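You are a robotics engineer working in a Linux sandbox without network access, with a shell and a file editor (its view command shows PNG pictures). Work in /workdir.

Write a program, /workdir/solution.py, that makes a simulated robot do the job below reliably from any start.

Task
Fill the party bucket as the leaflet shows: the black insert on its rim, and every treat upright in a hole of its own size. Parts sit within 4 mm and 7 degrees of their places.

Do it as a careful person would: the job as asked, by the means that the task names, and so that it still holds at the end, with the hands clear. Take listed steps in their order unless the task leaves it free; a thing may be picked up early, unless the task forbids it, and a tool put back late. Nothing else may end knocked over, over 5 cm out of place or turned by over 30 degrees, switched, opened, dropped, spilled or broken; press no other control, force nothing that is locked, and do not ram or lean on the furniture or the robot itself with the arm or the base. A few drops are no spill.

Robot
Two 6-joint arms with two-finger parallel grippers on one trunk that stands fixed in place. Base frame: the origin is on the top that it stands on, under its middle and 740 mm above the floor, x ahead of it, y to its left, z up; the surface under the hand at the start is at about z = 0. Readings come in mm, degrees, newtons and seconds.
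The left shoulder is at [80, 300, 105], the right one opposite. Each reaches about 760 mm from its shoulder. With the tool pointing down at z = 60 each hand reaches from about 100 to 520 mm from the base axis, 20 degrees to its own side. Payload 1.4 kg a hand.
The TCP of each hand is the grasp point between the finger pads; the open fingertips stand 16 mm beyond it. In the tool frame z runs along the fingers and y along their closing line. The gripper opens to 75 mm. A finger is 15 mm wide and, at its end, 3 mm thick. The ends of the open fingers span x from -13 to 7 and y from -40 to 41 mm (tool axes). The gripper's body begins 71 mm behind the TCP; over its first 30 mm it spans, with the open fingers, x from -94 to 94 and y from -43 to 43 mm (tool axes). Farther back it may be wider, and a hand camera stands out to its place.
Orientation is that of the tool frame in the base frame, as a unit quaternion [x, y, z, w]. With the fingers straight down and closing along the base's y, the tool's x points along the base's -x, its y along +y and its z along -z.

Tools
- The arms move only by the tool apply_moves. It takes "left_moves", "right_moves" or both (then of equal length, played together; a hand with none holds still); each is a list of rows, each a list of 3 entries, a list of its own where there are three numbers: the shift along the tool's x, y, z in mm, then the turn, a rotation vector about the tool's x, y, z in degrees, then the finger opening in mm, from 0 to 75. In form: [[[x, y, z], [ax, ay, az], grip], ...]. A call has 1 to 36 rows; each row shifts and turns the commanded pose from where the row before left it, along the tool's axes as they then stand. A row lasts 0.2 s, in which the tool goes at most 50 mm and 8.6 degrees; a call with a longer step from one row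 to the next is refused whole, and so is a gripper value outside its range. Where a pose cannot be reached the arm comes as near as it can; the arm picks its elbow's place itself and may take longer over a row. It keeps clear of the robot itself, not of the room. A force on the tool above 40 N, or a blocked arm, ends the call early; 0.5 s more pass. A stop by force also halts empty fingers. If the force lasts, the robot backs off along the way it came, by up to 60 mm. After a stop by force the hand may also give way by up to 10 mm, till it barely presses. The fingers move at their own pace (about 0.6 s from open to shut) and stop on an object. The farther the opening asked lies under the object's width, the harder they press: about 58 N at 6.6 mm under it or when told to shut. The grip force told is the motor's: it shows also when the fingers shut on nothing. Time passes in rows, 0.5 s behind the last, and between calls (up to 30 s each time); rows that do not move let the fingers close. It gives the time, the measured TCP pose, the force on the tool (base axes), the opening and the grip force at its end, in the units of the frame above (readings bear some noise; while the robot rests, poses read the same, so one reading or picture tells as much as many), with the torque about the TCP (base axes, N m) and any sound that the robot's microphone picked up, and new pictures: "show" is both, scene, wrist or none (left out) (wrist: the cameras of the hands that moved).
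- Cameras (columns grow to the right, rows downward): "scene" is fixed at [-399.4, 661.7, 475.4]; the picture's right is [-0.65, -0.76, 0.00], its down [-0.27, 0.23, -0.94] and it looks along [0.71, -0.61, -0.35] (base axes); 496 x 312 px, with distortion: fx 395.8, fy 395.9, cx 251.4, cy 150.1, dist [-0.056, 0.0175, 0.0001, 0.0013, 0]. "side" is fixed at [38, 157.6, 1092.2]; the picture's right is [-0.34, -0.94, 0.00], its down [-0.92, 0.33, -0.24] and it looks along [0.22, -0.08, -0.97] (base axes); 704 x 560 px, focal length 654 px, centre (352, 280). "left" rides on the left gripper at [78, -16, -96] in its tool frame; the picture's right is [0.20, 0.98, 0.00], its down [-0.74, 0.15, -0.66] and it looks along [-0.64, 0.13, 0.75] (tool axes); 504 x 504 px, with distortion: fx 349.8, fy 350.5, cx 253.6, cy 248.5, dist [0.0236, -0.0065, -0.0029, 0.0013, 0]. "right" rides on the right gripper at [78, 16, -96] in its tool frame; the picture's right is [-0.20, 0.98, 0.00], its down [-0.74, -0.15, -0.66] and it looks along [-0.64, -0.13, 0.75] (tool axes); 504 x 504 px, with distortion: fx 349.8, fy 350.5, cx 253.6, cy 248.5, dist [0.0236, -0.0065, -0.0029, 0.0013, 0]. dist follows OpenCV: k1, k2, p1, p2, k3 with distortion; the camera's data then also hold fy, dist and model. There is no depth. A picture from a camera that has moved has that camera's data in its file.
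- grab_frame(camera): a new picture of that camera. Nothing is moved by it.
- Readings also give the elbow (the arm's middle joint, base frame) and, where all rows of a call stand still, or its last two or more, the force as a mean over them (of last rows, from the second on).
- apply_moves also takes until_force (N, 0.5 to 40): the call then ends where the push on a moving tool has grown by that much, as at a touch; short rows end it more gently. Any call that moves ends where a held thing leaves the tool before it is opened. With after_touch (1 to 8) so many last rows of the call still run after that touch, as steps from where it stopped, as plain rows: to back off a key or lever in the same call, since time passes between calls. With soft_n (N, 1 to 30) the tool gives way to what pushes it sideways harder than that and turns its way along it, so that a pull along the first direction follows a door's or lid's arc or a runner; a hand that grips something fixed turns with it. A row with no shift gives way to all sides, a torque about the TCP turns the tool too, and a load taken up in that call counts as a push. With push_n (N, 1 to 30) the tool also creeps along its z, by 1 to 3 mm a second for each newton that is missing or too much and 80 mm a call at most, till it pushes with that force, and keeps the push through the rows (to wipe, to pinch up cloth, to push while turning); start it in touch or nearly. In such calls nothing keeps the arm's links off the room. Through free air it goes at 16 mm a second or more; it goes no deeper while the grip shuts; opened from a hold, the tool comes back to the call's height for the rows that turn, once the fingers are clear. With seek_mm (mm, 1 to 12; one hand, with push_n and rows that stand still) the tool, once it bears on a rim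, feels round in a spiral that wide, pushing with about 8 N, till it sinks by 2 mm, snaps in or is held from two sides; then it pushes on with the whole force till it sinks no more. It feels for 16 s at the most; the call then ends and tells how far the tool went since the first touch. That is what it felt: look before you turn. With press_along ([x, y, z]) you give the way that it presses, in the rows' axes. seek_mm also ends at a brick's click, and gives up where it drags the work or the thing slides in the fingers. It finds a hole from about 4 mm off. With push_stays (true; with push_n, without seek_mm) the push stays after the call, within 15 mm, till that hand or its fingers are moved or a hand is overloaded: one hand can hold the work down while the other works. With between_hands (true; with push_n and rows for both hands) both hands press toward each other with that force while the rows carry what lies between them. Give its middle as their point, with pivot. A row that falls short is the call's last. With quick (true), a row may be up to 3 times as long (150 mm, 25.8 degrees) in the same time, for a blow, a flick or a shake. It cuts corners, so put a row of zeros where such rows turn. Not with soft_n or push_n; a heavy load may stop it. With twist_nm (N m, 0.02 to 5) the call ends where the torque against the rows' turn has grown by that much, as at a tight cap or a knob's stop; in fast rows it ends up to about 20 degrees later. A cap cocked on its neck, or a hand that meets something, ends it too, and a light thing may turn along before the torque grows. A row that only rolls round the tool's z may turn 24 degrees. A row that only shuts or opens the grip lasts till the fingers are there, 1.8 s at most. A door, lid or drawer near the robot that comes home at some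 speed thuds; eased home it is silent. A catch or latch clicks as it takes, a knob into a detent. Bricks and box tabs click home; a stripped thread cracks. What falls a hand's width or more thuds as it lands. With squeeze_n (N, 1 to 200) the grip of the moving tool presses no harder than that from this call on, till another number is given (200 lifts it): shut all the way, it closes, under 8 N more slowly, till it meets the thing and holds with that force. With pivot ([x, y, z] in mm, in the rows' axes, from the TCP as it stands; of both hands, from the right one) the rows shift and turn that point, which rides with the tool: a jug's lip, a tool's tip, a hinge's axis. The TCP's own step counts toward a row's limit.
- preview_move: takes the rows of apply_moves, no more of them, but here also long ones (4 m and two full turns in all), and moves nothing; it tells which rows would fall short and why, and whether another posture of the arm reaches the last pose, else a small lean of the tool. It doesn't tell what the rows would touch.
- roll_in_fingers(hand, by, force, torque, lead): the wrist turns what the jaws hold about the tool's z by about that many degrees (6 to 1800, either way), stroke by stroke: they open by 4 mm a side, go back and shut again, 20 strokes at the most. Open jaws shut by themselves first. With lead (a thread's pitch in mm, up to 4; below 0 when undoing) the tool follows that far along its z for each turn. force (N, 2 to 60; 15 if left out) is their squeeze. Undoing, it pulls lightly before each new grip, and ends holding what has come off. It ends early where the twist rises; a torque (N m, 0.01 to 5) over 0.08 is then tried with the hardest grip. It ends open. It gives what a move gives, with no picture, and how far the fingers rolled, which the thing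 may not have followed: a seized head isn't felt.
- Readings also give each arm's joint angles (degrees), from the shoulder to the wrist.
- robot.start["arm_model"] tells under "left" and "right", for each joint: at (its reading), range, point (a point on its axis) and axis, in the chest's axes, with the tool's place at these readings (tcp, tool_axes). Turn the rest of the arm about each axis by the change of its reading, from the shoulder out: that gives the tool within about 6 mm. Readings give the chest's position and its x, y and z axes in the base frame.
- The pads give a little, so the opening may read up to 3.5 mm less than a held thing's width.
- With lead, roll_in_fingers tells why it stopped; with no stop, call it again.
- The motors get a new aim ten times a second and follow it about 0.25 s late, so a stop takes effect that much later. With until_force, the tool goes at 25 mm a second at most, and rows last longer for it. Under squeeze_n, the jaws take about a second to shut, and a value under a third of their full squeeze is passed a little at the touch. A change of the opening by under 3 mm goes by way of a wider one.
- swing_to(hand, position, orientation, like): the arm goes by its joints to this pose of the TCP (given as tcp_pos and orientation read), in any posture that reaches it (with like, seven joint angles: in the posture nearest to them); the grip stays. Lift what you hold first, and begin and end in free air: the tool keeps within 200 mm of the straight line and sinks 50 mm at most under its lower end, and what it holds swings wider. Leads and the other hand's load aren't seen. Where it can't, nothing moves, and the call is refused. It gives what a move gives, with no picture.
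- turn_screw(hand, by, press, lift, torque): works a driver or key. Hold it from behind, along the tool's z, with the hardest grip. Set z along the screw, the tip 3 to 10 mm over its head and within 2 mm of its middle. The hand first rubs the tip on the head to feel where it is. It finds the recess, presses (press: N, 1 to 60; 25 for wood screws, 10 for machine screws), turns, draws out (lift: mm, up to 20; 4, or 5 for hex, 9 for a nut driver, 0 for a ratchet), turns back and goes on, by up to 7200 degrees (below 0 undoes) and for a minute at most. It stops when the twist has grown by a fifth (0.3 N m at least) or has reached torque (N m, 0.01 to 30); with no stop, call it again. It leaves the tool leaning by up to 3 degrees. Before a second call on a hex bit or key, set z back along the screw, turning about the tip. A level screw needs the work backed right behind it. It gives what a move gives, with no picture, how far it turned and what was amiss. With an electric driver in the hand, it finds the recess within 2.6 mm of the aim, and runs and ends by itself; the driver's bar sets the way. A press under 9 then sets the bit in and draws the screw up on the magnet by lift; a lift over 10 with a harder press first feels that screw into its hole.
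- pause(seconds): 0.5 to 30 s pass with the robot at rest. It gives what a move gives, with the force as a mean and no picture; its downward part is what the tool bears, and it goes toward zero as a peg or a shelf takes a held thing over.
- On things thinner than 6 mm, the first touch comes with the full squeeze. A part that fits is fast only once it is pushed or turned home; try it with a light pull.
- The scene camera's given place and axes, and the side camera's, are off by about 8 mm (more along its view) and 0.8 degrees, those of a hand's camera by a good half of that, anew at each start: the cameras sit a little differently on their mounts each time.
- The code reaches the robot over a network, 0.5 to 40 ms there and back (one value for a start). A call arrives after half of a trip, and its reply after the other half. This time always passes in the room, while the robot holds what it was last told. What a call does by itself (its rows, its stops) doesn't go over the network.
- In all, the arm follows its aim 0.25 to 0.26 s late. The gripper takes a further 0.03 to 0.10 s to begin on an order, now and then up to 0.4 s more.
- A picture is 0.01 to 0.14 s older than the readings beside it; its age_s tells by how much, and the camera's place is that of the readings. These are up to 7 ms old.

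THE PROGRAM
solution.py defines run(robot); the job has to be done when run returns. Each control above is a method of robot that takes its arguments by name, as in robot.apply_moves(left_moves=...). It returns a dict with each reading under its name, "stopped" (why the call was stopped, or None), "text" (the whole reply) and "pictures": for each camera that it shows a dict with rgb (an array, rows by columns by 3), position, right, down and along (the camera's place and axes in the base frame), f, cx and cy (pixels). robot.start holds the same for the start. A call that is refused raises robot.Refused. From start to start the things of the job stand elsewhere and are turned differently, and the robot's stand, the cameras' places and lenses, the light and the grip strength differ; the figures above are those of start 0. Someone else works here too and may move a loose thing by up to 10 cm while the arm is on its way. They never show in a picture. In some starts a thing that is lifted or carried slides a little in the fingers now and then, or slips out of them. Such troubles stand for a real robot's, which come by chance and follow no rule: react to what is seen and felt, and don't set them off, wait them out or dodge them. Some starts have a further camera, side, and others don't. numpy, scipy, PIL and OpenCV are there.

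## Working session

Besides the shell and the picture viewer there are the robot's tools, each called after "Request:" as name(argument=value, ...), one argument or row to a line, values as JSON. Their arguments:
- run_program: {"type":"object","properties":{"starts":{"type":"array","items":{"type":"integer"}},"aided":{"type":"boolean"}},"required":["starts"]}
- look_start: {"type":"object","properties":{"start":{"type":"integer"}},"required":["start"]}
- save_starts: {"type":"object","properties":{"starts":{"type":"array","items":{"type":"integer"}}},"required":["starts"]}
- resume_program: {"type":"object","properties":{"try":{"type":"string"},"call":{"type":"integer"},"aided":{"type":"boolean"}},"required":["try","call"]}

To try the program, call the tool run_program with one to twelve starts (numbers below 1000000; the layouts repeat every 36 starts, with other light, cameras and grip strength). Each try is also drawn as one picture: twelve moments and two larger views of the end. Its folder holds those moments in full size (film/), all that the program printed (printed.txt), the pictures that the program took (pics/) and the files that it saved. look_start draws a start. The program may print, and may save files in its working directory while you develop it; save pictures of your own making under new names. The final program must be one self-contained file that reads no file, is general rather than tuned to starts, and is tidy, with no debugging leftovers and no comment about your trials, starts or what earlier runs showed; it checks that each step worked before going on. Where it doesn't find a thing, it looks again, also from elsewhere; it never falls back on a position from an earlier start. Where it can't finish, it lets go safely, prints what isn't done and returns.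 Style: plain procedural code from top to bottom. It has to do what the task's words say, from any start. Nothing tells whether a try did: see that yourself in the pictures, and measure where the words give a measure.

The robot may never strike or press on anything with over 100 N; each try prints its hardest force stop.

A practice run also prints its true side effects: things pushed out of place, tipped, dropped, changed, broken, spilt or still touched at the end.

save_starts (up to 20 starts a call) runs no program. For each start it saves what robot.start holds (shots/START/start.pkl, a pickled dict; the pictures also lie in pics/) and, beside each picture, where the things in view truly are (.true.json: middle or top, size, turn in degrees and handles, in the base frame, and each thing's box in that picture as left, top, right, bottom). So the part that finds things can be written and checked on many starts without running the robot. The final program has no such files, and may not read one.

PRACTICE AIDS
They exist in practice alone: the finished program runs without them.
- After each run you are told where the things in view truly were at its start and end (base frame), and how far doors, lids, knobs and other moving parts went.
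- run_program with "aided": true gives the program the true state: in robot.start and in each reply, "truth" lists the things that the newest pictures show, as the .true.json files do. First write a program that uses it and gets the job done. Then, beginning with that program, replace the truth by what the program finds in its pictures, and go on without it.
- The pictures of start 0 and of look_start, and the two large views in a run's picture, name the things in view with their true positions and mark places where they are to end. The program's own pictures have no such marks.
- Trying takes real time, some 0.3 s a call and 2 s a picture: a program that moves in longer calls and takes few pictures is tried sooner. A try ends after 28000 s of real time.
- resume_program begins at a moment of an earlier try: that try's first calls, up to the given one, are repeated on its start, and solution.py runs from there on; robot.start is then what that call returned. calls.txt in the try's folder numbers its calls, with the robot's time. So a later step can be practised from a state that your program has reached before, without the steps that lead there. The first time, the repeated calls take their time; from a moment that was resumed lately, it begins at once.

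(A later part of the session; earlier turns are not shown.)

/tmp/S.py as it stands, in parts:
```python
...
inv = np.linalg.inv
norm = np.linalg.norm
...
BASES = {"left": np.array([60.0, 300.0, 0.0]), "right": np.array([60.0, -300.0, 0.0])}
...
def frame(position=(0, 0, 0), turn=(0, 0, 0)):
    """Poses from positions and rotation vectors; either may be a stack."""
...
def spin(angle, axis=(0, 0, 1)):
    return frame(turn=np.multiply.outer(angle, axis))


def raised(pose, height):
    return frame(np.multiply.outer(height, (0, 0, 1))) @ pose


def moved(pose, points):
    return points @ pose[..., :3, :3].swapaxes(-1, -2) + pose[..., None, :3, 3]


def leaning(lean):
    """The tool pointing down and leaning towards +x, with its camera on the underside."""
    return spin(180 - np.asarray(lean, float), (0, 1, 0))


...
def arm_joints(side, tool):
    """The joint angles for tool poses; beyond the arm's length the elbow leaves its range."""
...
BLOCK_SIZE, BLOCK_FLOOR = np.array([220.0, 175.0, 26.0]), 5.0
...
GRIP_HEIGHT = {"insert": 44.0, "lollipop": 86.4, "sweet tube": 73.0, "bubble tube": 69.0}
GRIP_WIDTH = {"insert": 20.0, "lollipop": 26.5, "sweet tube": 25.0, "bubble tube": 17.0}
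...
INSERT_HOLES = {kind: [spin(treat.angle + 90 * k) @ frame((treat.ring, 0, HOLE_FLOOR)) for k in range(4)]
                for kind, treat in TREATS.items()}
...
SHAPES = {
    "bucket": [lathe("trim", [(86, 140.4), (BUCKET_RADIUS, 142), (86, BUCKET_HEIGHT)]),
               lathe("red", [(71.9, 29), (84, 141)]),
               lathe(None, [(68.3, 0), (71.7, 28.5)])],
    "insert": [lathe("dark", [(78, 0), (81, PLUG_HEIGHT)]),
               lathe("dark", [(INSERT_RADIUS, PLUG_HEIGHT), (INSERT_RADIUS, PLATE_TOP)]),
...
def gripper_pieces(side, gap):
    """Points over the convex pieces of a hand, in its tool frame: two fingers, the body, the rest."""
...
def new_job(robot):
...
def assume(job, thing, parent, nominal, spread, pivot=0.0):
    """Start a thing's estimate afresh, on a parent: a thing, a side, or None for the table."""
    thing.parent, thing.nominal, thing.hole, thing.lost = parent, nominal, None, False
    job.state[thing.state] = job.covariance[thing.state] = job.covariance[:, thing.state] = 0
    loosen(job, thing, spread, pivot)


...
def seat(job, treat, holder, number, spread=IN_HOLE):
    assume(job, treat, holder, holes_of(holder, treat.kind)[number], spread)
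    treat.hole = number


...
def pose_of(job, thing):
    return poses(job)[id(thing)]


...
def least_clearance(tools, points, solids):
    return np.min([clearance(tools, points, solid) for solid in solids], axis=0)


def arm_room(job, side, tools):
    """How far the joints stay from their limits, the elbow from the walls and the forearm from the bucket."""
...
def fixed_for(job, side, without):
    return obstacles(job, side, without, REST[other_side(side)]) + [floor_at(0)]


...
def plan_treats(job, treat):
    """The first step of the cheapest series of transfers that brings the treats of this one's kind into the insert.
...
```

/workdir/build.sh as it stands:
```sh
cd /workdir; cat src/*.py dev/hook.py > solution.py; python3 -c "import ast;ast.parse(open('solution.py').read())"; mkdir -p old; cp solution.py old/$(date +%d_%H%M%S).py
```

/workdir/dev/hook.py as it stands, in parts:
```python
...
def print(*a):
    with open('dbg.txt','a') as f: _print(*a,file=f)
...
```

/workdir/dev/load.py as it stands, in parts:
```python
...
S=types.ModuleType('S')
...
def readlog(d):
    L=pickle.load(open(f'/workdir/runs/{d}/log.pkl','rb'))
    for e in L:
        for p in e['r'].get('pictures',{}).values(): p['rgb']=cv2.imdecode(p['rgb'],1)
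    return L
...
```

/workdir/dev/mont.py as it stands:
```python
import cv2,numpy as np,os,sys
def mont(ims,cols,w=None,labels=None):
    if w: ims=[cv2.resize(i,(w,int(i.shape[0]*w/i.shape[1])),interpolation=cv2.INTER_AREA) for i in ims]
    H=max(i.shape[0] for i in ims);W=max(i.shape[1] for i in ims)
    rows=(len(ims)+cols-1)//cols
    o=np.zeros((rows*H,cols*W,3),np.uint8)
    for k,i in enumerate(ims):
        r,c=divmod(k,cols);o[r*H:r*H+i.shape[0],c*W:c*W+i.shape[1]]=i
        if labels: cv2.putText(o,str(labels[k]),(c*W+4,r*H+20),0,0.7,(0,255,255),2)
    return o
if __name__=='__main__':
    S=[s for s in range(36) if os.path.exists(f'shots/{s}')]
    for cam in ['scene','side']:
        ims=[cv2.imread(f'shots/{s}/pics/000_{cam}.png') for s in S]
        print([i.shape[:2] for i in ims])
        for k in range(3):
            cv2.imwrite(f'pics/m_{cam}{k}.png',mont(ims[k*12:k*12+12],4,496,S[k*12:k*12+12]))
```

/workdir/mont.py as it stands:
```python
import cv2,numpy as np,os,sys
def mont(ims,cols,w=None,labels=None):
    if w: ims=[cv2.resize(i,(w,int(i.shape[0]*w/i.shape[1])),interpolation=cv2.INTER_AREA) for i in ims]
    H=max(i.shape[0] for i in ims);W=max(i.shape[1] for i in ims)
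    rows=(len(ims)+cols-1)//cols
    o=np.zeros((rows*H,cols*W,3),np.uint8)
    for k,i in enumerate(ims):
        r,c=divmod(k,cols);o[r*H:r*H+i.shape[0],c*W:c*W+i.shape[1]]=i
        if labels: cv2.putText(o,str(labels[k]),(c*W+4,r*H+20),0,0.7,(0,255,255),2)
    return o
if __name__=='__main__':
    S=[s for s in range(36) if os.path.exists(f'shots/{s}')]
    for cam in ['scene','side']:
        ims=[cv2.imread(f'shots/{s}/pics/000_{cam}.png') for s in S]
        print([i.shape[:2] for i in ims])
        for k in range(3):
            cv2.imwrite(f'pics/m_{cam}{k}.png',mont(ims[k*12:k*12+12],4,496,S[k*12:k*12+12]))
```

```bash
cd /workdir && cat src/e_motion.py
```

```text
# ---------------------------------------------------------------- keeping clear

CLUTTER_HEIGHT = 78  # between its steps a hand keeps above this, and so above things that aren't part of the job
TRAVEL_MARGIN = 12
CARRY_HEIGHT = CLUTTER_HEIGHT + 14
REST = {side: frame(base + (230, 0, 370)) @ leaning(60) for side, base in BASES.items()}


def other_side(side):
    return "right" if side == "left" else "left"


def held_by(job, side):
    return next((thing for thing in job.things if thing.parent == side), None)


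def arm_solids(side, tool):
    joints = [pose[:3, 3] for pose in arm_frames(side, arm_joints(side, tool))[1:5]]
    middles = [np.linspace(start, end, 4) for start, end in zip(joints[:2], joints[1:3])]
    middles += [joints[3:], moved(tool, np.array([[-44, 0, -85], [-15, 0, -25], [60, 0, -100]]))]
    return [(frame(middle), (0, 0, 65, -65, 65, 65)) for middle in np.vstack(middles)]


def obstacles(job, side, without=(), other_tool=None):
    """(pose, solid) for all that a hand has to keep clear of: things, the robot, and walls where none are ruled out."""
    found, other = poses(job), other_side(side)
    things = [thing for thing in filter(was_seen, job.things)
              if thing.parent != side and thing not in without and not (thing.lost and thing.kind in TREATS)]
    solids = [(found[id(thing)], solid) for thing in things for solid in SOLIDS[thing.kind]]
    solids += [(np.eye(4), (0, 0, 55, 0, 1000, 0))] + [(frame(base), (0, 0, 68, 0, 170, 0)) for base in BASES.values()]
    walls = (job.width["left"] + 200, -job.width["right"] - 200)
    solids += [(frame((0, y, 0)), (2000, 0, 200, -1000, 2000, 0)) for y in walls]
    return solids + arm_solids(other, found[other] if other_tool is None else other_tool)


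def floor_at(height):
    return np.eye(4), (0, 0, 3000, -1000, height, 0)


def clutter(job):
    tallest = BUCKET_HEIGHT + (80 if job.insert.parent is job.bucket else 5)
    return floor_at(CLUTTER_HEIGHT if known(job.bucket) else tallest)


def hand_points(job, side):
    """Points over a hand and what it holds, in the tool frame."""
    points, thing = gripper_pieces(side, job.gap[side]), held_by(job, side)
    if thing is not None:
        for _, _, radius, low, high, _ in SOLIDS[thing.kind]:
            heights = np.linspace(low, high, 2 + int((high - low) / 20))
            rings = [circle(radius, z, count=6 + int(radius / 3)) for z in heights]
            points.append(moved(inv(hold_of(job, thing)), np.vstack(rings)))
    return np.vstack(points)


def hold_of(job, thing):
    """The pose of the tool in the frame of the thing that it holds."""
    found = poses(job)
    return inv(found[id(thing)]) @ found[thing.parent]


def clearance(tools, points, obstacle):
    """For each tool pose, the least distance from its points to the obstacle."""
    pose, (half_x, half_y, radius, low, high, rounding) = obstacle
    local = moved((inv(pose) @ tools).astype(np.float32), points.astype(np.float32))
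    x, y = np.maximum(np.abs(local[..., 0]) - float(half_x), 0), np.maximum(np.abs(local[..., 1]) - float(half_y), 0)
    out = np.sqrt(x * x + y * y) - float(radius - rounding)
    up = np.abs(local[..., 2] - float(low + high) / 2) - float((high - low) / 2 - rounding)
    outside = np.sqrt(np.maximum(out, 0) ** 2 + np.maximum(up, 0) ** 2)
    return (outside + np.minimum(np.maximum(out, up), 0)).min(-1, initial=1e3) - rounding


def least_clearance(tools, points, solids):
    return np.min([clearance(tools, points, solid) for solid in solids], axis=0)


def arm_room(job, side, tools):
    """How far the joints stay from their limits, the elbow from the walls and the forearm from the bucket."""
    joints = joints_for(job, side, tools)
    room = np.minimum(joints - JOINT_RANGE[0], JOINT_RANGE[1] - joints).min(-1)
    forearm = arm_frames(side, joints)[2]
    room = np.minimum(room, job.width[side] - 60 - forearm[..., 1, 3] * np.sign(BASES[side][1]))
    if known(job.bucket):
        top = BUCKET_HEIGHT + (80 if job.insert.parent is job.bucket else 0)
        axis = np.linspace((60, 0, 60), JOINTS[3][0], 4)
        room = np.minimum(room, clearance(forearm, axis, (pose_of(job, job.bucket), (0, 0, 75, 0, top, 0))) - 40)
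    return room


def random_stops(job, start, end, spread, count=500):
    """Joint angles near the line from start to end, mostly above it. The wrist makes up for shoulder and elbow."""
    shares = np.clip(job.random.uniform(-0.4, 1.4, (count, 1)), 0, 1)
    steps = job.random.normal((0, -3, -8, -3, 0, 0), (8, 10, 14, 9, 6, 6), (count, 6))
    steps *= job.random.uniform(0.2, spread, (count, 1))
    steps[:, 3] -= steps[:, 1] + steps[:, 2]
    return np.clip(start + shares * (end - start) + steps, JOINT_RANGE[0] + 7, JOINT_RANGE[1] - 7)


def plan_way(job, side, goal):
    """Poses that lead freely to the goal: the shortest way through random stops."""
    ends = np.array([tool_pose(job, side), goal])
    points, solids = hand_points(job, side), obstacles(job, side) + [clutter(job)]
    at_ends = np.array([clearance(ends, points, solid) for solid in solids])
    least_room = min(3, arm_room(job, side, ends).min() - 1)
    farthest = max(*ends[:, 0, 3], pose_of(job, job.bucket)[0, 3] + 90 if known(job.bucket) else 0) + 25

    def free(tools):
        fine = (arm_room(job, side, tools) > least_room) & (tools[:, 0, 3] < farthest)
        from_ends = norm(tools[:, None, :3, 3] - ends[:, :3, 3], axis=-1)
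        for k in np.argsort(at_ends.min(1)):
            if fine.any():
                margin = np.minimum((at_ends[k] + 0.15 * from_ends[fine] - 1).min(1), TRAVEL_MARGIN)
                fine[fine] = clearance(tools[fine], points, solids[k]) > margin
        return fine

    @functools.cache
    def free_line(first, second):
        return free(sweep(side, nodes[first], nodes[second], 14, 7)).all()

    nodes = arm_joints(side, ends)
    if free_line(0, 1):
        return [goal]
    for spread in (1.0, 1.0, 1.5, 2.0):
        stops = random_stops(job, *nodes[:2], spread)
        nodes = np.vstack([nodes, stops[free(arm_frames(side, stops)[-1])][:60]])
        tools = arm_frames(side, nodes)[-1]
        distance, angle = apart(tools[:, None], tools[None])
        length = distance + 2 * angle
        queue, reached = [(0.0, 0.0, [0])], set()
        while queue:
            _, cost, way = heapq.heappop(queue)
            if way[-1] in reached or len(way) > 1 and not free_line(*way[-2:]):
                continue
            if way[-1] == 1:
                return list(tools[way[1:]])
            reached.add(way[-1])
            for k in set(range(len(nodes))) - reached:
                further = cost + length[way[-1], k] + 60
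                heapq.heappush(queue, (further + 1.3 * length[k, 1] + 60 * (k != 1), further, way + [k]))
    raise Trouble(f"no free way for the {side} hand")


# ---------------------------------------------------------------- moving

STILL = np.eye(4)
MOST_LEAD = 15  # a commanded pose that lies farther than this from the measured one means that the hand is pressing


def play(job, side, steps, **options):
    """Play steps of the commanded pose at the hand's present grip, in as many calls as they need."""
    for first in range(0, len(steps), 36):
        batch = steps[first:first + 36]
        rows = [[step[:3, 3].tolist(), turn_of(step).tolist(), float(job.grip[side])] for step in batch]
        try:
            reply = take_readings(job, job.robot.apply_moves(**{side + "_moves": rows}, **options))
        except job.robot.Refused as refusal:
            raise Trouble(f"a move of the {side} hand was refused: {refusal}") from refusal
        cut_short = reply["stopped"] or "out of reach" in reply["text"]
        job.aim[side] = job.tool[side] if cut_short else functools.reduce(np.matmul, batch, job.aim[side])
        thing = held_by(job, side)
        if thing is not None and job.gap[side] < 2:
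            forget(job, thing)
            raise Trouble(f"the {thing.kind} has left the fingers")
        if reply["stopped"]:
            raise Trouble(f"the {side} hand was stopped: {reply['stopped']}")
    return reply


def set_grip(job, side, opening, **options):
    if opening != job.grip[side]:
        job.grip[side] = opening
        play(job, side, [STILL] * 3, **options)


def steps_between(side, start, end, length):
    way = sweep(side, start, end, length, 6)
    return inv(way[:-1]) @ way[1:]


def move(job, side, goal, step):
    """Command the step from the measured pose to the goal, so that a steady sag does no harm.

    Gives whether the hand has followed freely. If it hasn't, its push has been taken back.
    """
    joints = np.array([arm_joints(side, job.tool[side]), joints_for(job, side, goal)])
    beyond = np.maximum(JOINT_RANGE[0] - joints, joints - JOINT_RANGE[1]).max(1)
    if beyond[1] > max(beyond[0], 0) + 3:
        raise Trouble(f"the goal is out of the {side} hand's reach")
    play(job, side, steps_between(side, *joints, step))
    if apart(job.aim[side], job.tool[side])[0] < MOST_LEAD:
        return True
    play(job, side, steps_between(side, *arm_joints(side, np.array([job.aim[side], job.tool[side]])), 8))
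    job.aim[side] = job.tool[side]
    return False


def go(job, side, goal, step=30):
    if not move(job, side, goal, step):
        raise Trouble(f"the {side} hand has met something")
    if apart(tool_pose(job, side), goal)[0] > 25:
        raise Trouble(f"the {side} hand fell short of its goal")


def settle(job, side, goal, point, tolerance):
    """Go to the goal and correct what friction leaves over, till a point of the tool is there within the tolerance."""
    for _ in range(6):
        go(job, side, goal, 8)
        miss = norm(((tool_pose(job, side) - goal)[:3] @ np.r_[point, 1]) * (1, 1, 0.4))
        if miss < tolerance:
            return
    if miss > 3:
        raise Trouble(f"the {side} hand doesn't come to its goal")


def lower(job, side, goal):
    """Go down to the goal, or till the hand presses on something. Friction may eat a whole step."""
    for _ in range(4):
        if not move(job, side, goal, 4) or (tool_pose(job, side) - goal)[2, 3] < 2.5:
            return


def travel(job, side, goal):
    for stop in plan_way(job, side, goal):
        go(job, side, stop)


def rise(job, side, height, step=15):
    """Lift a hand straight up, as far as the arm allows."""
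    tools = raised(tool_pose(job, side), np.linspace(0, height, 21))
    room = arm_room(job, side, tools)
    go(job, side, tools[max(np.cumprod(room > min(2, room[0] - 1)).sum() - 1, 0)], step)


def rest(job, side):
    if apart(tool_pose(job, side), REST[side])[0] > 40:
        travel(job, side, REST[side])


def take_shot(job, side):
    return develop(job, side, play(job, side, [STILL], show="wrist")["pictures"][side])


def go_to_view(job, side, point, distance, variety=0.0):
    """Take a hand to where its camera best sees the point from about this distance, and open it if it is empty."""
    empty = held_by(job, side) is None
    joints = job.random.uniform((-80, -38, 60, 35, -45, -100), (80, 40, 150, 82, 45, 100), (40000, 6))
    tools = arm_frames(side, joints)[-1]
    eyes = (tools @ job.mount[side])[:, :3, 3]
    far = norm(point - eyes, axis=1)
    sight = (point - eyes) / far[:, None]
    aside = norm(sight - tools[:, :3, :3] @ np.array([-0.37, 0.1 if side == "left" else -0.1, 0.92]), axis=1)
    cost = (60 * aside ** 2 + np.abs(np.degrees(np.arccos(-sight[:, 2])) - 42) / 15 + 3 * np.abs(far / distance - 1)
            + norm(joints - arm_joints(side, job.tool[side]), axis=1) / 200
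            + variety * job.random.uniform(0, 1, len(far)))
    if held_by(job, other_side(side)) is not None:  # look across the other camera's line of sight
        cost += 5 * (sight @ (camera_pose(job, other_side(side))[:3, 2] * (1, 1, 0))) ** 2
    ahead, _, up = tools[:, :3, 3].T
    best = np.flatnonzero((aside < 0.4) & (ahead > 120) & (ahead < 400) & (up > CARRY_HEIGHT))
    best = best[arm_room(job, side, tools[best]) > 6]
    best = best[np.argsort(cost[best])[:600]]
    points = np.vstack(gripper_pieces(side, FULL_OPENING)) if empty else hand_points(job, side)
    best = best[least_clearance(tools[best], points, obstacles(job, side) + [clutter(job)]) > 20]
    found = poses(job)
    for thing, height in itertools.product(filter(known, job.things), (0, 25)):
        _, _, radius, low, high, _ = SOLIDS[thing.kind][0]
        ends = moved(inv(found[id(thing)]), np.vstack([point + (0, 0, height), eyes[best]]))
        cost[best] += behind_cones(ends[1:], ends[0], [(0, 0, radius + 3, low, radius + 3, high)])[:, 0]
    if len(best):
        travel(job, side, tools[best[cost[best].argmin()]])
        set_grip(job, side, FULL_OPENING if empty else 0)
    return len(best) > 0
```

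```bash
cd /workdir && cat src/a_head.py && cat src/b_shapes.py
```

```text
"""Fill the party bucket: the insert on its rim, then lollipops, sweet tubes and bubble tubes.

Everything is found with the hand cameras. The outlines of simple shapes are fitted to the pictures,
and one Kalman filter keeps the poses of the things together with the errors of both arms.
Lengths are in mm, angles in degrees, poses are 4 x 4 matrices.
"""
import functools
import heapq
import itertools
from collections import Counter
from types import SimpleNamespace

import cv2
import numpy as np
from numpy.lib.stride_tricks import sliding_window_view
from scipy.spatial.transform import Rotation

inv = np.linalg.inv
norm = np.linalg.norm


# ---------------------------------------------------------------- poses and arms

BASES = {"left": np.array([60.0, 300.0, 0.0]), "right": np.array([60.0, -300.0, 0.0])}
# Each joint: its offset from the joint before, its axis, and its angle at a reading of zero.
JOINTS = [((0, 0, 0), (0, 0, 1), 0), ((20, 0, 105), (0, 1, 0), 0), ((0, 0, 264), (0, 1, 0), -90),
          ((245, 0, 60), (0, 1, 0), -90), ((0, 0, -74), (1, 0, 0), 0), ((0, 0, 0), (0, 0, 1), 0)]
JOINT_RANGE = np.array([[-148, -44, 22, -88, -88, -118], [148, 118, 175, 88, 88, 118]])
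WRIST = np.array([-44.0, 0.0, -166.3])  # the wrist's centre in the tool frame
FULL_OPENING = 75.0


def frame(position=(0, 0, 0), turn=(0, 0, 0)):
    """Poses from positions and rotation vectors; either may be a stack."""
    position, turn = np.broadcast_arrays(np.asarray(position, float), np.asarray(turn, float))
    pose = np.zeros(position.shape[:-1] + (4, 4))
    pose[..., :3, :3] = Rotation.from_rotvec(np.radians(turn).reshape(-1, 3)).as_matrix().reshape(turn.shape + (3,))
    pose[..., :3, 3] = position
    pose[..., 3, 3] = 1
    return pose


def turn_of(pose):
    flat = Rotation.from_matrix(pose[..., :3, :3].reshape(-1, 3, 3)).as_rotvec()
    return np.degrees(flat).reshape(pose.shape[:-2] + (3,))


def spin(angle, axis=(0, 0, 1)):
    return frame(turn=np.multiply.outer(angle, axis))


def raised(pose, height):
    return frame(np.multiply.outer(height, (0, 0, 1))) @ pose


def moved(pose, points):
    return points @ pose[..., :3, :3].swapaxes(-1, -2) + pose[..., None, :3, 3]


def leaning(lean):
    """The tool pointing down and leaning towards +x, with its camera on the underside."""
    return spin(180 - np.asarray(lean, float), (0, 1, 0))


def arm_frames(side, joints):
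    """The frames of the six joints and, last, of the tool."""
    frames = [frame(BASES[side])]
    for k, (offset, axis, zero) in enumerate(JOINTS):
        frames.append(frames[-1] @ frame(offset, np.multiply.outer(joints[..., k] + zero, axis)))
    return frames[1:] + [frames[-1] @ frame(WRIST, (0, 180, 0))]


def arm_joints(side, tool):
    """The joint angles for tool poses; beyond the arm's length the elbow leaves its range."""
    wrist = moved(tool, WRIST[None])[..., 0, :] - BASES[side]
    x, y, z = (tool[..., :3, k] for k in range(3))
    base = np.arctan2(wrist[..., 1], wrist[..., 0])
    cos, sin = np.cos(base), np.sin(base)
    sway = np.arcsin(np.clip(z[..., 1] * cos - z[..., 0] * sin, -1, 1))
    pitch = np.arctan2(z[..., 0] * cos + z[..., 1] * sin, -z[..., 2])
    ahead = np.stack([np.cos(pitch) * cos, np.cos(pitch) * sin, np.sin(pitch)], -1)
    roll = np.arctan2(-(ahead * y).sum(-1), -(ahead * x).sum(-1))
    out = np.hypot(wrist[..., 0], wrist[..., 1]) - 20 - 74 * np.sin(pitch)
    up = wrist[..., 2] - 105 + 74 * np.cos(pitch)
    upper, fore = 264, np.hypot(245, 60)
    bend = np.arccos(np.clip((out**2 + up**2 - upper**2 - fore**2) / (2 * upper * fore), -1, 1))
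    shoulder = np.arctan2(out, up) - np.arctan2(fore * np.sin(bend), upper + fore * np.cos(bend))
    elbow = bend + np.arctan2(60, 245)
    return np.degrees(np.stack([base, shoulder, elbow, np.pi - pitch - shoulder - elbow, sway, roll], -1))


def apart(one, other):
    """Distance and angle between poses."""
    step = inv(one) @ other
    return norm(step[..., :3, 3], axis=-1), norm(turn_of(step), axis=-1)


def sweep(side, start, end, shift, turn):
    """The tool poses while the joints turn evenly from start to end, at most this shift and turn apart."""
    tools = arm_frames(side, np.linspace(start, end, 9))[-1]
    distances, angles = apart(tools[:-1], tools[1:])
    count = 2 + int(8 * max(distances.max() / shift, angles.max() / turn))
    return arm_frames(side, np.linspace(start, end, count))[-1]


# ---------------------------------------------------------------- shapes

# A colour is told by a mix of the logarithms of red, green and blue that is higher on it than around it.
# Pale parts are told by differing from what is beside them, a stick by differing from both its sides,
# and the bucket's white trim only where the bucket lies behind it.
COLOURS = {"dark": (-0.33, -0.33, -0.33), "red": (1.2, -1.2, 0), "orange": (0.8, -0.3, -0.5),
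           "yellow": (0.4, 0.4, -0.8), "purple": (0.3, -1, 0.7), "green": (-0.6, 1.2, -0.6),
           "trim": (-0.5, 0.5, 0.5), "pale": (0, 0, 0), "stick": (0, 0, 0)}
BUCKET_RADIUS, BUCKET_HEIGHT = 87.0, 144.0
INSERT_RADIUS, INSERT_HEIGHT, KNOB_RADIUS = 89.0, 49.0, 10.0
PLATE_TOP, PLUG_HEIGHT, HOLE_FLOOR, CHAMFER = 27.5, 24.5, 5.0, 2.0
INSERT_SEAT = BUCKET_HEIGHT - PLUG_HEIGHT
STICK_RADIUS = 1.85
BLOCK_SIZE, BLOCK_FLOOR = np.array([220.0, 175.0, 26.0]), 5.0

# The treats in the leaflet's order. ring, angle, bore: their holes in the insert; row: their row in the block;
# middle: the height of the middle of their coloured part; slope: how far they rise when lying.
TREATS = {
    "lollipop": SimpleNamespace(ring=29.0, angle=45, bore=2.5, row=64.0, middle=86.4, slope=7.5),
    "sweet tube": SimpleNamespace(ring=60.0, angle=0, bore=12.75, row=0.0, middle=39.5, slope=0),
    "bubble tube": SimpleNamespace(ring=62.0, angle=45, bore=8.75, row=-64.0, middle=31.4, slope=0),
}
# The height at which a thing is gripped, and its width there.
GRIP_HEIGHT = {"insert": 44.0, "lollipop": 86.4, "sweet tube": 73.0, "bubble tube": 69.0}
GRIP_WIDTH = {"insert": 20.0, "lollipop": 26.5, "sweet tube": 25.0, "bubble tube": 17.0}
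GRIP_POINT = np.array([-2.0, 0.0, 4.0])  # where that lies in the tool frame
INSERT_HOLES = {kind: [spin(treat.angle + 90 * k) @ frame((treat.ring, 0, HOLE_FLOOR)) for k in range(4)]
                for kind, treat in TREATS.items()}
BLOCK_HOLES = {kind: [frame((58 * (k - 1.5), treat.row, BLOCK_FLOOR)) for k in range(4)]
               for kind, treat in TREATS.items()}


def circle(radius, height, centre=(0, 0), count=48):
    angle = np.linspace(0, 2 * np.pi, count, endpoint=False)
    return np.column_stack([centre[0] + radius * np.cos(angle), centre[1] + radius * np.sin(angle),
                            np.full(count, height)])


def convex(colour, points, cone=None, mouth=None, hole=None):
    """A convex part. Its outline is looked for if it has a colour; its cone hides what lies behind it."""
    return SimpleNamespace(colour=colour, points=np.array(points, float), cone=cone, mouth=mouth, hole=hole)


def lathe(colour, profile, centre=(0, 0)):
    """A part turned about the z axis, from (radius, height) pairs going up."""
    count = 120 if profile[0][0] > 40 else 36
    points = np.vstack([circle(radius, height, centre, count) for radius, height in profile])
    wide = [(radius, height) for radius, height in profile if radius > 0.75 * max(profile)[0]]
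    return convex(colour, points, (*centre, *wide[0], *wide[-1]))


def insert_hole(kind, number):
    bore, centre = TREATS[kind].bore, INSERT_HOLES[kind][number][:2, 3]
    mouth = circle(bore + CHAMFER, PLATE_TOP, centre)
    return convex("dark", circle(bore, PLATE_TOP - CHAMFER, centre), mouth=mouth, hole=(kind, number))


def box(low, high, counts=(2, 2, 2)):
    return np.stack(np.meshgrid(*map(np.linspace, low, high, counts)), -1).reshape(-1, 3)


SHAPES = {
    "bucket": [lathe("trim", [(86, 140.4), (BUCKET_RADIUS, 142), (86, BUCKET_HEIGHT)]),
               lathe("red", [(71.9, 29), (84, 141)]),
               lathe(None, [(68.3, 0), (71.7, 28.5)])],
    "insert": [lathe("dark", [(78, 0), (81, PLUG_HEIGHT)]),
               lathe("dark", [(INSERT_RADIUS, PLUG_HEIGHT), (INSERT_RADIUS, PLATE_TOP)]),
               lathe(None, [(KNOB_RADIUS, PLATE_TOP), (KNOB_RADIUS, INSERT_HEIGHT)])]
              + [insert_hole(kind, number) for kind in TREATS for number in range(4)],
    "block": [convex("red", box(BLOCK_SIZE * (-0.5, -0.5, 0), BLOCK_SIZE * (0.5, 0.5, 1)))]
             + [lathe(None, [(20, 0), (20, BLOCK_SIZE[2])], place[:2, 3])
                for kind in TREATS for place in BLOCK_HOLES[kind]],
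    "lollipop": [lathe("stick", [(STICK_RADIUS, 0.5), (STICK_RADIUS, 76)]),
                 lathe("pale", [(1.6, 0), (STICK_RADIUS, 0.5)]),
                 lathe("orange", [(13.1 * np.cos(a) ** 0.73, 86.4 + 11.5 * np.sign(a) * np.abs(np.sin(a)) ** 0.73)
                                  for a in np.radians(np.arange(-84, 85, 12))])],
    "sweet tube": [lathe("purple", [(12, 0), (12, 67.3)]), lathe("yellow", [(12.5, 67.3), (12.5, 78), (11.5, 79)])],
    "bubble tube": [lathe("green", [(8, 0), (8, 62.8)]), lathe("pale", [(8.5, 62.8), (8.5, 74), (7.5, 75)])],
}

# For keeping clear: half lengths in x and y, radius, bottom, top, and the rounding of the edges.
SOLIDS = {
    "bucket": [(0, 0, BUCKET_RADIUS, 0, BUCKET_HEIGHT, 0)],
    "insert": [(0, 0, INSERT_RADIUS, 0, PLATE_TOP, 0), (0, 0, KNOB_RADIUS, 0, INSERT_HEIGHT, 0)],
    "block": [(*BLOCK_SIZE[:2] / 2, 0, 0, BLOCK_SIZE[2], 0)],
    "lollipop": [(0, 0, 13.5, 0, 99, 9)],
    "sweet tube": [(0, 0, 12.5, 0, 79, 1)],
    "bubble tube": [(0, 0, 8.5, 0, 75, 1)],
}

# The edge of the +y finger as its hand's camera sees it, with the gripper shut.
FINGER_EDGE = np.array([[-47.35, 2.07, -30.72], [-7.12, -0.18, 14.27], [5.88, 0.44, 16.45], [5.58, 2.89, 14.67],
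                        [5.74, 7.55, -11.82], [5.64, 22.97, -48.51]])


def gripper_pieces(side, gap):
    """Points over the convex pieces of a hand, in its tool frame: two fingers, the body, the rest."""
    finger = []
    for z in (16, 11, 6, 1, -4, -9, -14, -20, -27, -35, -45, -56):
        back, thick = -7 - 0.89 * (16 - z), np.interp(z, [-56, -12, 16], [27, 7.6, 3])
        finger.append(box((back, gap / 2, z), (6, gap / 2 + thick, z), (2 + int((6 - back) / 16), 2, 1)))
    finger, half = np.vstack(finger), max(43, gap / 2 + 28)
    camera = np.array([86, -17 if side == "left" else 17, -105])
    rest = [box(camera - 15, camera + 15, (3, 3, 3)), box((10, 0, -112), (50, 0, -112), (3, 1, 1)),
            circle(40, -150, WRIST, 8), circle(40, -200, WRIST, 8)]
    return [finger, finger * (1, -1, 1), box((-94, -half, -85), (6, half, -54), (5, 5, 2)), np.vstack(rest)]
```

```bash
cd /workdir/dev && cat > feas.py <<'EOF'
from load import *
L0=readlog('012_start0')[0]['r']
def setup(b,yaw,block=(263,139,89),upto='bubble tube',err=None):
    job=S.new_job(types.SimpleNamespace(start=L0))
    S.assume(job,job.bucket,None,S.frame((*b,0)),S.ON_TABLE); S.assume(job,job.block,None,S.frame((*block[:2],0),(0,0,block[2])),S.ON_TABLE)
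    S.assume(job,job.insert,job.bucket,S.frame((0,0,S.INSERT_SEAT),(0,0,yaw)),S.ON_RIM)
    for k,t in enumerate(job.treats):
        if t.kind==upto: break
        S.seat(job,t,job.insert,k%4)
    if err is not None: job.state[:30]=err
    return job
def table(job,kind,leans=S.LEANS,az=S.AZIMUTHS):
    res={}
    for side in S.BASES:
        fixed=S.fixed_for(job,side,[t for t in job.treats if t.kind==kind])
        holds=S.frame((0,0,S.GRIP_HEIGHT[kind]))@S.leaning(leans)@S.frame(-S.GRIP_POINT)
        for k in range(4):
            place=S.raised(S.pose_of(job,job.insert)@S.INSERT_HOLES[kind][k],S.DROP)
            tools=place@S.spin(az)@holds[:,None]; lifted=S.raised(tools,35)
            room=np.minimum(S.arm_room(job,side,tools),S.arm_room(job,side,lifted))
            pts=np.vstack(S.gripper_pieces(side,S.GRIP_WIDTH[kind]+S.SPARE_OPENING))
            gaps=np.full(room.shape,-99.); f=room>-6
            if f.any(): gaps[f]=S.least_clearance(tools[f],pts,fixed)
            res[side,k]=(place[:2,3],room,gaps,tools)
    return res
if __name__=='__main__':
    job=setup((217,-93),44)
    leans=np.arange(0,61,2.5); az=np.arange(0,360,2.5)
    for (side,k),(p,room,gaps,tools) in table(job,'bubble tube',leans,az).items():
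        q=np.minimum(room-2,gaps+1); i,j=np.unravel_index(q.argmax(),q.shape)
        qq=q[6:21:2,::3]
        print(side,p.round(),'best',q.max().round(1),'lean',leans[i],'az',az[j]+44,'room',room[i,j].round(1),'gap',gaps[i,j].round(1),S.arm_joints(side,tools[i,j]).round(),'coarse',qq.max().round(1),(qq>0).sum())
EOF
OMP_NUM_THREADS=1 python3 feas.py; grep -n "" ../runs/028_start249/calls.txt | sed -n '430,560p' | awk '{print $1,$2}' | tr '\n' ' '
```

```text
left [218. -31.] best 11.9 lean 42.5 az 224.0 room 30.4 gap 10.9 [-57.  -4.  97.  49. -22. -26.] coarse 11.7 73
left [155. -92.] best 3.4 lean 57.5 az 144.0 room 9.4 gap 2.4 [-74. -11. 114.  20.  -6.  -4.] coarse 3.0 35
left [ 216. -155.] best 4.9 lean 35.0 az 44.0 room 10.1 gap 3.9 [-68.  29.  54.  64. -13. -19.] coarse 4.9 6
left [279. -94.] best 3.4 lean 60.0 az 304.0 room 44.2 gap 2.4 [-48.   8.  94.  32. -44. -34.] coarse 3.0 23
right [218. -31.] best 7.3 lean 27.5 az 44.0 room 10.4 gap 6.3 [55. -3. 91. 69. 15. 31.] coarse 6.5 35
right [155. -92.] best -0.5 lean 17.5 az 291.5 room 1.5 gap -0.9 [ 65. -14.  98.  79.   0.   1.] coarse -2.4 0
right [ 216. -155.] best 9.1 lean 55.0 az 219.0 room 11.1 gap 8.6 [ 12. -33. 119.  70.  51.  61.] coarse 3.5 4
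right [279. -94.] best 5.8 lean 32.5 az 44.0 room 8.7 gap 4.8 [ 52.  -6.  94.  71. -25. -48.] coarse 4.9 42
430:430 702.4 431:431 703.1 432:432 704.5 433:433 705.2 434:434 706.0 435:435 706.9 436:436 707.9 437:437 709.4 438:438 710.9 439:439 712.5 440:440 714.4 441:441 716.9 442:442 718.3 443:443 719.8 444:444 725.3 445:445 730.2 446:446 731.5 447:447 734.6 448:448 735.3 449:449 741.5 450:450 742.2 451:451 744.5 452:452 746.9 453:453 750.9 454:454 752.9 455:455 753.6 456:456 757.7 457:457 760.3 458:458 761.0 459:459 763.3 460:460 765.7 461:461 770.5 462:462 771.2 463:463 776.6 464:464 779.4 465:465 780.2 466:466 782.1 467:467 784.5 468:468 787.9 469:469 788.6 470:470 791.9 471:471 795.7 472:472 796.4 473:473 798.7 474:474 802.3 475:475 806.3 476:476 807.0 477:477 810.9 478:478 813.9 479:479 814.6 480:480 818.5 481:481 821.6 482:482 825.0 483:483 826.9 484:484 827.6 485:485 828.9 486:486 829.7 487:487 830.8 488:488 831.5 489:489 832.3 490:490 833.0 491:491 834.1 492:492 835.1 493:493 836.6 494:494 838.1 495:495 839.7 496:496 841.7 497:497 844.2 498:498 845.0 499:499 846.1 500:500 847.6 501:501 852.2 502:502 854.7 503:503 857.6 504:504 860.4 505:505 861.1 506:506 862.5 507:507 863.2 508:508 864.8 509:509 865.5 510:510 866.2 511:511 867.4 512:512 868.3 513:513 869.9 514:514 871.4 515:515 872.9 516:516 876.1 517:517 876.8 518:518 878.3 519:519 882.6 520:520 884.0 521:521 884.7 522:522 886.1 523:523 889.0 524:524 889.8 525:525 890.5 526:526 891.9 527:527 893.0 528:528 893.7 529:529 895.2 530:530 896.3 531:531 897.0 532:532 897.8 533:533 899.1 534:534 899.8 535:535 900.6 536:536 901.4 537:537 903.7 538:538 905.2 539:539 905.9 540:540 907.3 541:541 912.1 542:542 915.0 543:543 919.5 544:544 920.3 545:545 921.8 546:546 922.5 547:547 923.9 548:548 924.6 549:549 925.3 550:550 926.4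 551:551 927.3 552:552 928.8 553:553 930.4 554:554 931.9 555:555 935.8 556:556 938.8 557:557 939.5 558:558 941.4 559:559 944.9 560:560 946.5 
```

```bash
cd /workdir/dev && cat > feas2.py <<'EOF'
from feas import *
import time
lay=pickle.load(open('lay.pkl','rb'))
part,mode=int(sys.argv[1]),sys.argv[2]
keys=sorted(lay)[part::2]
def widths(job,l):
    for p in(S.moved(S.pose_of(job,job.block),S.SHAPES['block'][0].points)[:,1],np.array([-89,89])+l['insert'][1]):
        job.width={"left": max(job.width["left"], p.max()), "right": max(job.width["right"], -p.min())}
bad=[]
for n in keys:
    l=lay[n]; rng=np.random.default_rng(n); s=''
    for rep in range(6):
        b=np.array(l['bucket'],float); blk=np.array(l['block'],float)
        if mode=='moved':
            for _ in range(50):
                a=rng.uniform(0,6.28); bb=b+rng.uniform(50,100)*np.array([np.cos(a),np.sin(a)])
                loc=(S.inv(S.frame((*blk,0),(0,0,l['byaw'])))@(*bb,0,1))[:2]
                if S.norm(np.maximum(abs(loc)-S.BLOCK_SIZE[:2]/2,0))>92 and min(S.norm(bb-B[:2]) for B in S.BASES.values())>170: b=bb; break
        yaw=rng.uniform(0,90); err=rng.normal(0,1,30)*np.r_[S.ARM_SPREAD,S.ARM_SPREAD]*0.8
        for kind in S.TREATS:
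            job=setup(b,yaw,(*blk,l['byaw']),kind,err); widths(job,l)
            t=[t for t in job.treats if t.kind==kind][0]
            ok=S.plan_treats(job,t) is not None; s+='.' if ok else kind[0].upper()
            if not ok: bad.append((n,b,yaw,err,kind))
        s+=' '
    print(n,np.round(l['bucket']),s,flush=True)
pickle.dump(bad,open(f'/tmp/bad_{mode}{part}.pkl','wb'))
EOF
export OMP_NUM_THREADS=1 OPENBLAS_NUM_THREADS=1; time (for m in still moved; do timeout 280 python3 feas2.py 0 $m > /tmp/f0$m.txt 2>&1 & timeout 280 python3 feas2.py 1 $m > /tmp/f1$m.txt 2>&1; wait; done); paste <(cat /tmp/f?still.txt | sort -n) <(cat /tmp/f?moved.txt | sort -n | cut -d']' -f2)
```

```text
0 [310. 128.] ... ... ... ... ... ... 	 ... ... ... ... ... ... 
1 [335. 130.] ... ... ... ... ... ... 	 ... ... ... ... ... ... 
2 [318. 125.] ... ... ... ... ... ... 	 ... ... ... ... ... ... 
3 [302. 117.] ... ... ... ... ... ... 	 ... ... ... ... ... ... 
4 [295. 125.] ... ... ... ... ... ... 	 ... ... ... ... ... ... 
5 [271. 119.] ... ... ... ... ... ... 	 ... ... ... ... ... ... 
6 [300. 139.] ... ... ... ... ... ... 	 ... ... ... ... ... ... 
7 [263. 122.] ... ... ... ... ... ... 	 ... ... ... ... ... ... 
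9 [330. 144.] ... ... ... ... ... ... 	 ... ... ... ... ... ... 
10 [241.  76.] ... ... ... ... ... ... 	 ... ... ... ... ... ... 
11 [305. 136.] ... ... ... ... ... ... 	 ... ... ... ... ... ... 
12 [288. -74.] ... ... ... ... ... ... 	 ... ... ... ... ... ... 
13 [310. 120.] ... ... ... ... ... ... 	 ... ... ... ... ... ... 
14 [295. 125.] ... ... ... ... ... ... 	 ... ... ... ... ... ... 
15 [ 307. -105.] ... ... ... ... ... ... 	 ... ... ... ... ... ... 
16 [308. 140.] ... ... ... ... ... ... 	 ... ... ... ... ... ... 
17 [ 276. -185.] ... ... ... ... ... ... 	 ..B ... ... ... ... ... 
18 [ 293. -175.] ... ... ... ... ... ... 	 ... .SB ... ... ... ... 
19 [313. 183.] ... ... ... ... ... ... 	 ... ... ... ... ... ... 
20 [260. 131.] ... ... ... ... ... ... 	 ..B ... ... ... ..B ... 
21 [ 304. -186.] ... ... ... ... ... ... 	 ... ... ... ... ... ... 
22 [ 268. -143.] ... ... ... ... ... ... 	 ... ... ... ... ... ... 
23 [280. 125.] ... ... ... ... ... ... 	 ... ... ... ... ... ... 
24 [313. 133.] ... ... ... ... ... ... 	 ... ... ... ... ... ... 
25 [336. 152.] ... ... ... ... ... ... 	 ... ... ... ... ... ... 
26 [325. 119.] ... ... ... ... ... ... 	 ... ... ... ... ... ... 
27 [251. 133.] ... ... ... ... ... ... 	 ... ... ... ... ... ... 
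28 [278. 130.] ... ... ... ... ... ... 	 ... ... ... ... ..B ... 
29 [295. 125.] ... ... ... ... ... ... 	 ... ... ... ... ... ... 
30 [317. 127.] ... ... ... ... ... ... 	 ... ... ... ... ... ... 
32 [264. 129.] ... ... ... ... ... ... 	 ... ... ... ... ... ... 
33 [217. -90.] ... ... ... ... ... ... 	 ... ... ... ... ... ... 
34 [249. 127.] ... ... ... ... ... ... 	 ... ... ... ... ... ... 
35 [266. 121.] ... ... ... ... ... ... 	 ... ... ... ... ... ... 
real	6m13.053s
user	12m7.784s
sys	0m0.504s
```

```bash
cd /workdir/dev && cat > feas3.py <<'EOF'
from feas import *
import time
lay=pickle.load(open('lay.pkl','rb'))
def widths(job,l):
    for p in(S.moved(S.pose_of(job,job.block),S.SHAPES['block'][0].points)[:,1],np.array([-89,89])+l['insert'][1]):
        job.width={"left": max(job.width["left"], p.max()), "right": max(job.width["right"], -p.min())}
def make(n,b,yaw,err,kind,seed=0):
    l=lay[n]; job=setup(b,yaw,(*l['block'],l['byaw']),kind,err); widths(job,l); rng=np.random.default_rng(seed)
    for t in job.treats:
        if t.parent is job.insert: job.state[t.state][3:5]=rng.normal(0,1.8 if t.kind=='lollipop' else 1,2)
    return job,[t for t in job.treats if t.kind==kind][0]
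if __name__=='__main__':
    rng=np.random.default_rng(int(sys.argv[1])); bad=[]
    for rep in range(100):
        yaw=rng.uniform(0,90) if rep%2 else 44.; err=rng.normal(0,1,30)*np.r_[S.ARM_SPREAD,S.ARM_SPREAD]
        job,t=make(33,(216,-92),yaw,err,'bubble tube',rep)
        if S.plan_treats(job,t) is None: bad.append((33,(216,-92),yaw,err,'bubble tube',rep)); print(rep,round(yaw),err[:9].round(1),flush=True)
    pickle.dump(bad,open(f'/tmp/bad33_{sys.argv[1]}.pkl','wb'))
EOF
export OMP_NUM_THREADS=1 OPENBLAS_NUM_THREADS=1; time (python3 feas3.py 0 > /tmp/f0.txt 2>&1 & python3 feas3.py 1 > /tmp/f1.txt 2>&1; wait); cat /tmp/f0.txt /tmp/f1.txt
```

```text
57 62 [-0.4  1.2  0.4 -2.4 -1.4  0.7  7.3  6.8 -1. ]
21 88 [  0.6   0.    1.1  -2.2  -4.3  -5.3 -16.2  -5.5  10.3]
55 70 [-1.   0.3  1.1  1.7  2.3  2.2 20.  -6.3  1.6]
real	1m10.863s
user	2m16.382s
sys	0m0.151s
```

```bash
cd /workdir && sed -n '/^def _traced/,$p' dev/hook.py && sh build.sh
```

```text
def _traced(name):
    f=globals()[name]
    def g(job,*a):
        print(f'[{job.robot.n}] t={job.robot.last["t"]:.0f} {name}',*[x.kind+str(x.hole if x.hole is not None else '') if isinstance(x,SimpleNamespace) else (x[:3,3],'lean',round(np.degrees(np.arccos(-x[2,2]))),arm_joints(a[0],x).round()) if np.ndim(x)==2 else x for x in a])
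        return f(job,*a)
    globals()[name]=g
for _n in ('check','search','take','put_treat','put_insert','search_treat','push_home','put_back','inspect'): _traced(_n)
_refit=refit_held
def refit_held(job,shots,thing):
    a=hold_of(job,thing); _refit(job,shots,thing); d=a@inv(hold_of(job,thing)); 
    if norm(d[:3,3])>.01: print('  REFIT',job.robot.n,thing.kind,d[:3,3],turn_of(d),thing.seen.count,round(thing.seen.share,2))
def run(robot):
    t=_tm.time(); c=_tm.process_time(); spy=_Spy(robot)
    try: _run(spy)
    except Exception: print(_tb.format_exc()); _print(_tb.format_exc()[-500:])
    finally:
        _pk.dump(_LOG,open('log.pkl','wb')); print('calls',spy.n,'t',spy.last['t'],'real',round(_tm.time()-t),'cpu',round(_tm.process_time()-c))
```

Request:
run_program(
  starts=[249,240],
  aided=true,
)

```text
start 249: the program ran to its end; ended at 766 s after 508 calls; force stops 0; side effects: none; picture: runs/029_start249/film.png
truly, at the start (base frame, mm): party bucket middle [217.0, -90.0, 72.0], turned -8.0 degrees; treat insert middle [297.0, -351.0, 25.0], turned 68.0 degrees; sweet tube middle [262.0, 52.0, 45.0], turned -123.0 degrees; sweet tube middle [263.0, 110.0, 45.0], turned -86.0 degrees; sweet tube middle [263.0, 168.0, 45.0], turned -49.0 degrees; sweet tube middle [264.0, 226.0, 45.0], turned -12.0 degrees; bubble tube middle [326.0, 51.0, 43.0], turned 89.0 degrees; bubble tube middle [327.0, 109.0, 43.0], turned 126.0 degrees; bubble tube middle [327.0, 167.0, 43.0], turned 163.0 degrees; bubble tube middle [328.0, 225.0, 43.0], turned -160.0 degrees; pumpkin lollipop middle [198.0, 55.0, 54.0], turned 25.0 degrees; pumpkin lollipop middle [198.0, 113.0, 54.0], turned 62.0 degrees; pumpkin lollipop middle [198.0, 170.0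, 54.0], turned 99.0 degrees; pumpkin lollipop middle [198.0, 227.0, 54.0], turned 136.0 degrees; ball of twine middle [241.0, 352.0, 36.0], turned 75.0 degrees; treat block middle [263.0, 139.0, 13.0], turned 89.0 degrees
truly, at the end (base frame, mm): party bucket middle [217.0, -90.0, 72.0], turned -9.0 degrees; treat insert middle [217.0, -90.0, 144.0], turned 132.0 degrees; sweet tube middle [172.0, -131.0, 163.0], turned -163.0 degrees; sweet tube middle [261.0, -50.0, 163.0], turned -95.0 degrees; sweet tube middle [257.0, -135.0, 163.0], turned -50.0 degrees; sweet tube middle [177.0, -46.0, 163.0], turned -28.0 degrees; bubble tube middle [214.0, -153.0, 161.0], turned 148.0 degrees; bubble tube middle [280.0, -94.0, 161.0], turned 87.0 degrees; bubble tube middle [156.0, -87.0, 161.0], turned 101.0 degrees; bubble tube middle [220.0, -28.0, 161.0], turned 130.0 degrees; pumpkin lollipop middle [190.0, -90.0, 173.0], turned 54.0 degrees; pumpkin lollipop middle [248.0, -92.0, 173.0], turned 37.0 degrees; pumpkin lollipop middle [221.0, -61.0, 173.0], turned 74.0 degrees; pumpkin lollipop middle [215.0, -117.0, 173.0], turned 142.0 degrees; ball of twine middle [241.0, 352.0, 36.0], turned 75.0 degrees; treat block middle [263.0, 139.0, 13.0], turned 89.0 degrees

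start 240: the program ran to its end; ended at 797 s after 502 calls; force stops 0; side effects: none; picture: runs/029_start240/film.png
truly, at the start (base frame, mm): party bucket middle [313.0, 133.0, 72.0], turned 179.0 degrees; treat insert middle [269.0, 354.0, 25.0], turned -78.0 degrees; sweet tube middle [345.0, -18.0, 45.0], turned 64.0 degrees; sweet tube middle [351.0, -76.0, 45.0], turned 101.0 degrees; sweet tube middle [356.0, -134.0, 45.0], turned 138.0 degrees; sweet tube middle [362.0, -192.0, 45.0], turned 175.0 degrees; bubble tube middle [281.0, -25.0, 43.0], turned -84.0 degrees; bubble tube middle [287.0, -83.0, 43.0], turned -47.0 degrees; bubble tube middle [293.0, -140.0, 43.0], turned -10.0 degrees; bubble tube middle [299.0, -198.0, 43.0], turned 27.0 degrees; pumpkin lollipop middle [409.0, -14.0, 54.0], turned -148.0 degrees; pumpkin lollipop middle [415.0, -71.0, 54.0], turned -111.0 degrees; pumpkin lollipop middle [422.0, -128.0, 54.0], turned -74.0 degrees; pumpkin lollipop middle [428.0, -185.0, 54.0], turned -37.0 degrees; ball of twine middle [306.0, -342.0, 36.0], turned -65.0 degrees; leaflet middle [555.0, 384.0, 133.0], turned -86.0 degrees
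truly, at the end (base frame, mm): party bucket middle [312.0, 133.0, 72.0], turned 179.0 degrees; treat insert middle [311.0, 132.0, 144.0], turned -129.0 degrees; sweet tube middle [349.0, 178.0, 163.0], turned 94.0 degrees; sweet tube middle [357.0, 93.0, 163.0], turned 115.0 degrees; sweet tube middle [265.0, 170.0, 163.0], turned 160.0 degrees; sweet tube middle [272.0, 86.0, 163.0], turned -147.0 degrees; bubble tube middle [317.0, 70.0, 161.0], turned -55.0 degrees; bubble tube middle [373.0, 138.0, 161.0], turned 6.0 degrees; bubble tube middle [249.0, 126.0, 161.0], turned 34.0 degrees; bubble tube middle [305.0, 193.0, 161.0], turned 11.0 degrees; pumpkin lollipop middle [342.0, 136.0, 173.0], turned -163.0 degrees; pumpkin lollipop middle [284.0, 129.0, 173.0], turned -104.0 degrees; pumpkin lollipop middle [310.0, 162.0, 173.0], turned -60.0 degrees; pumpkin lollipop middle [314.0, 104.0, 173.0], turned 0.0 degrees; ball of twine middle [306.0, -342.0, 36.0], turned -65.0 degrees; leaflet middle [555.0, 384.0, 133.0], turned -86.0 degrees
```

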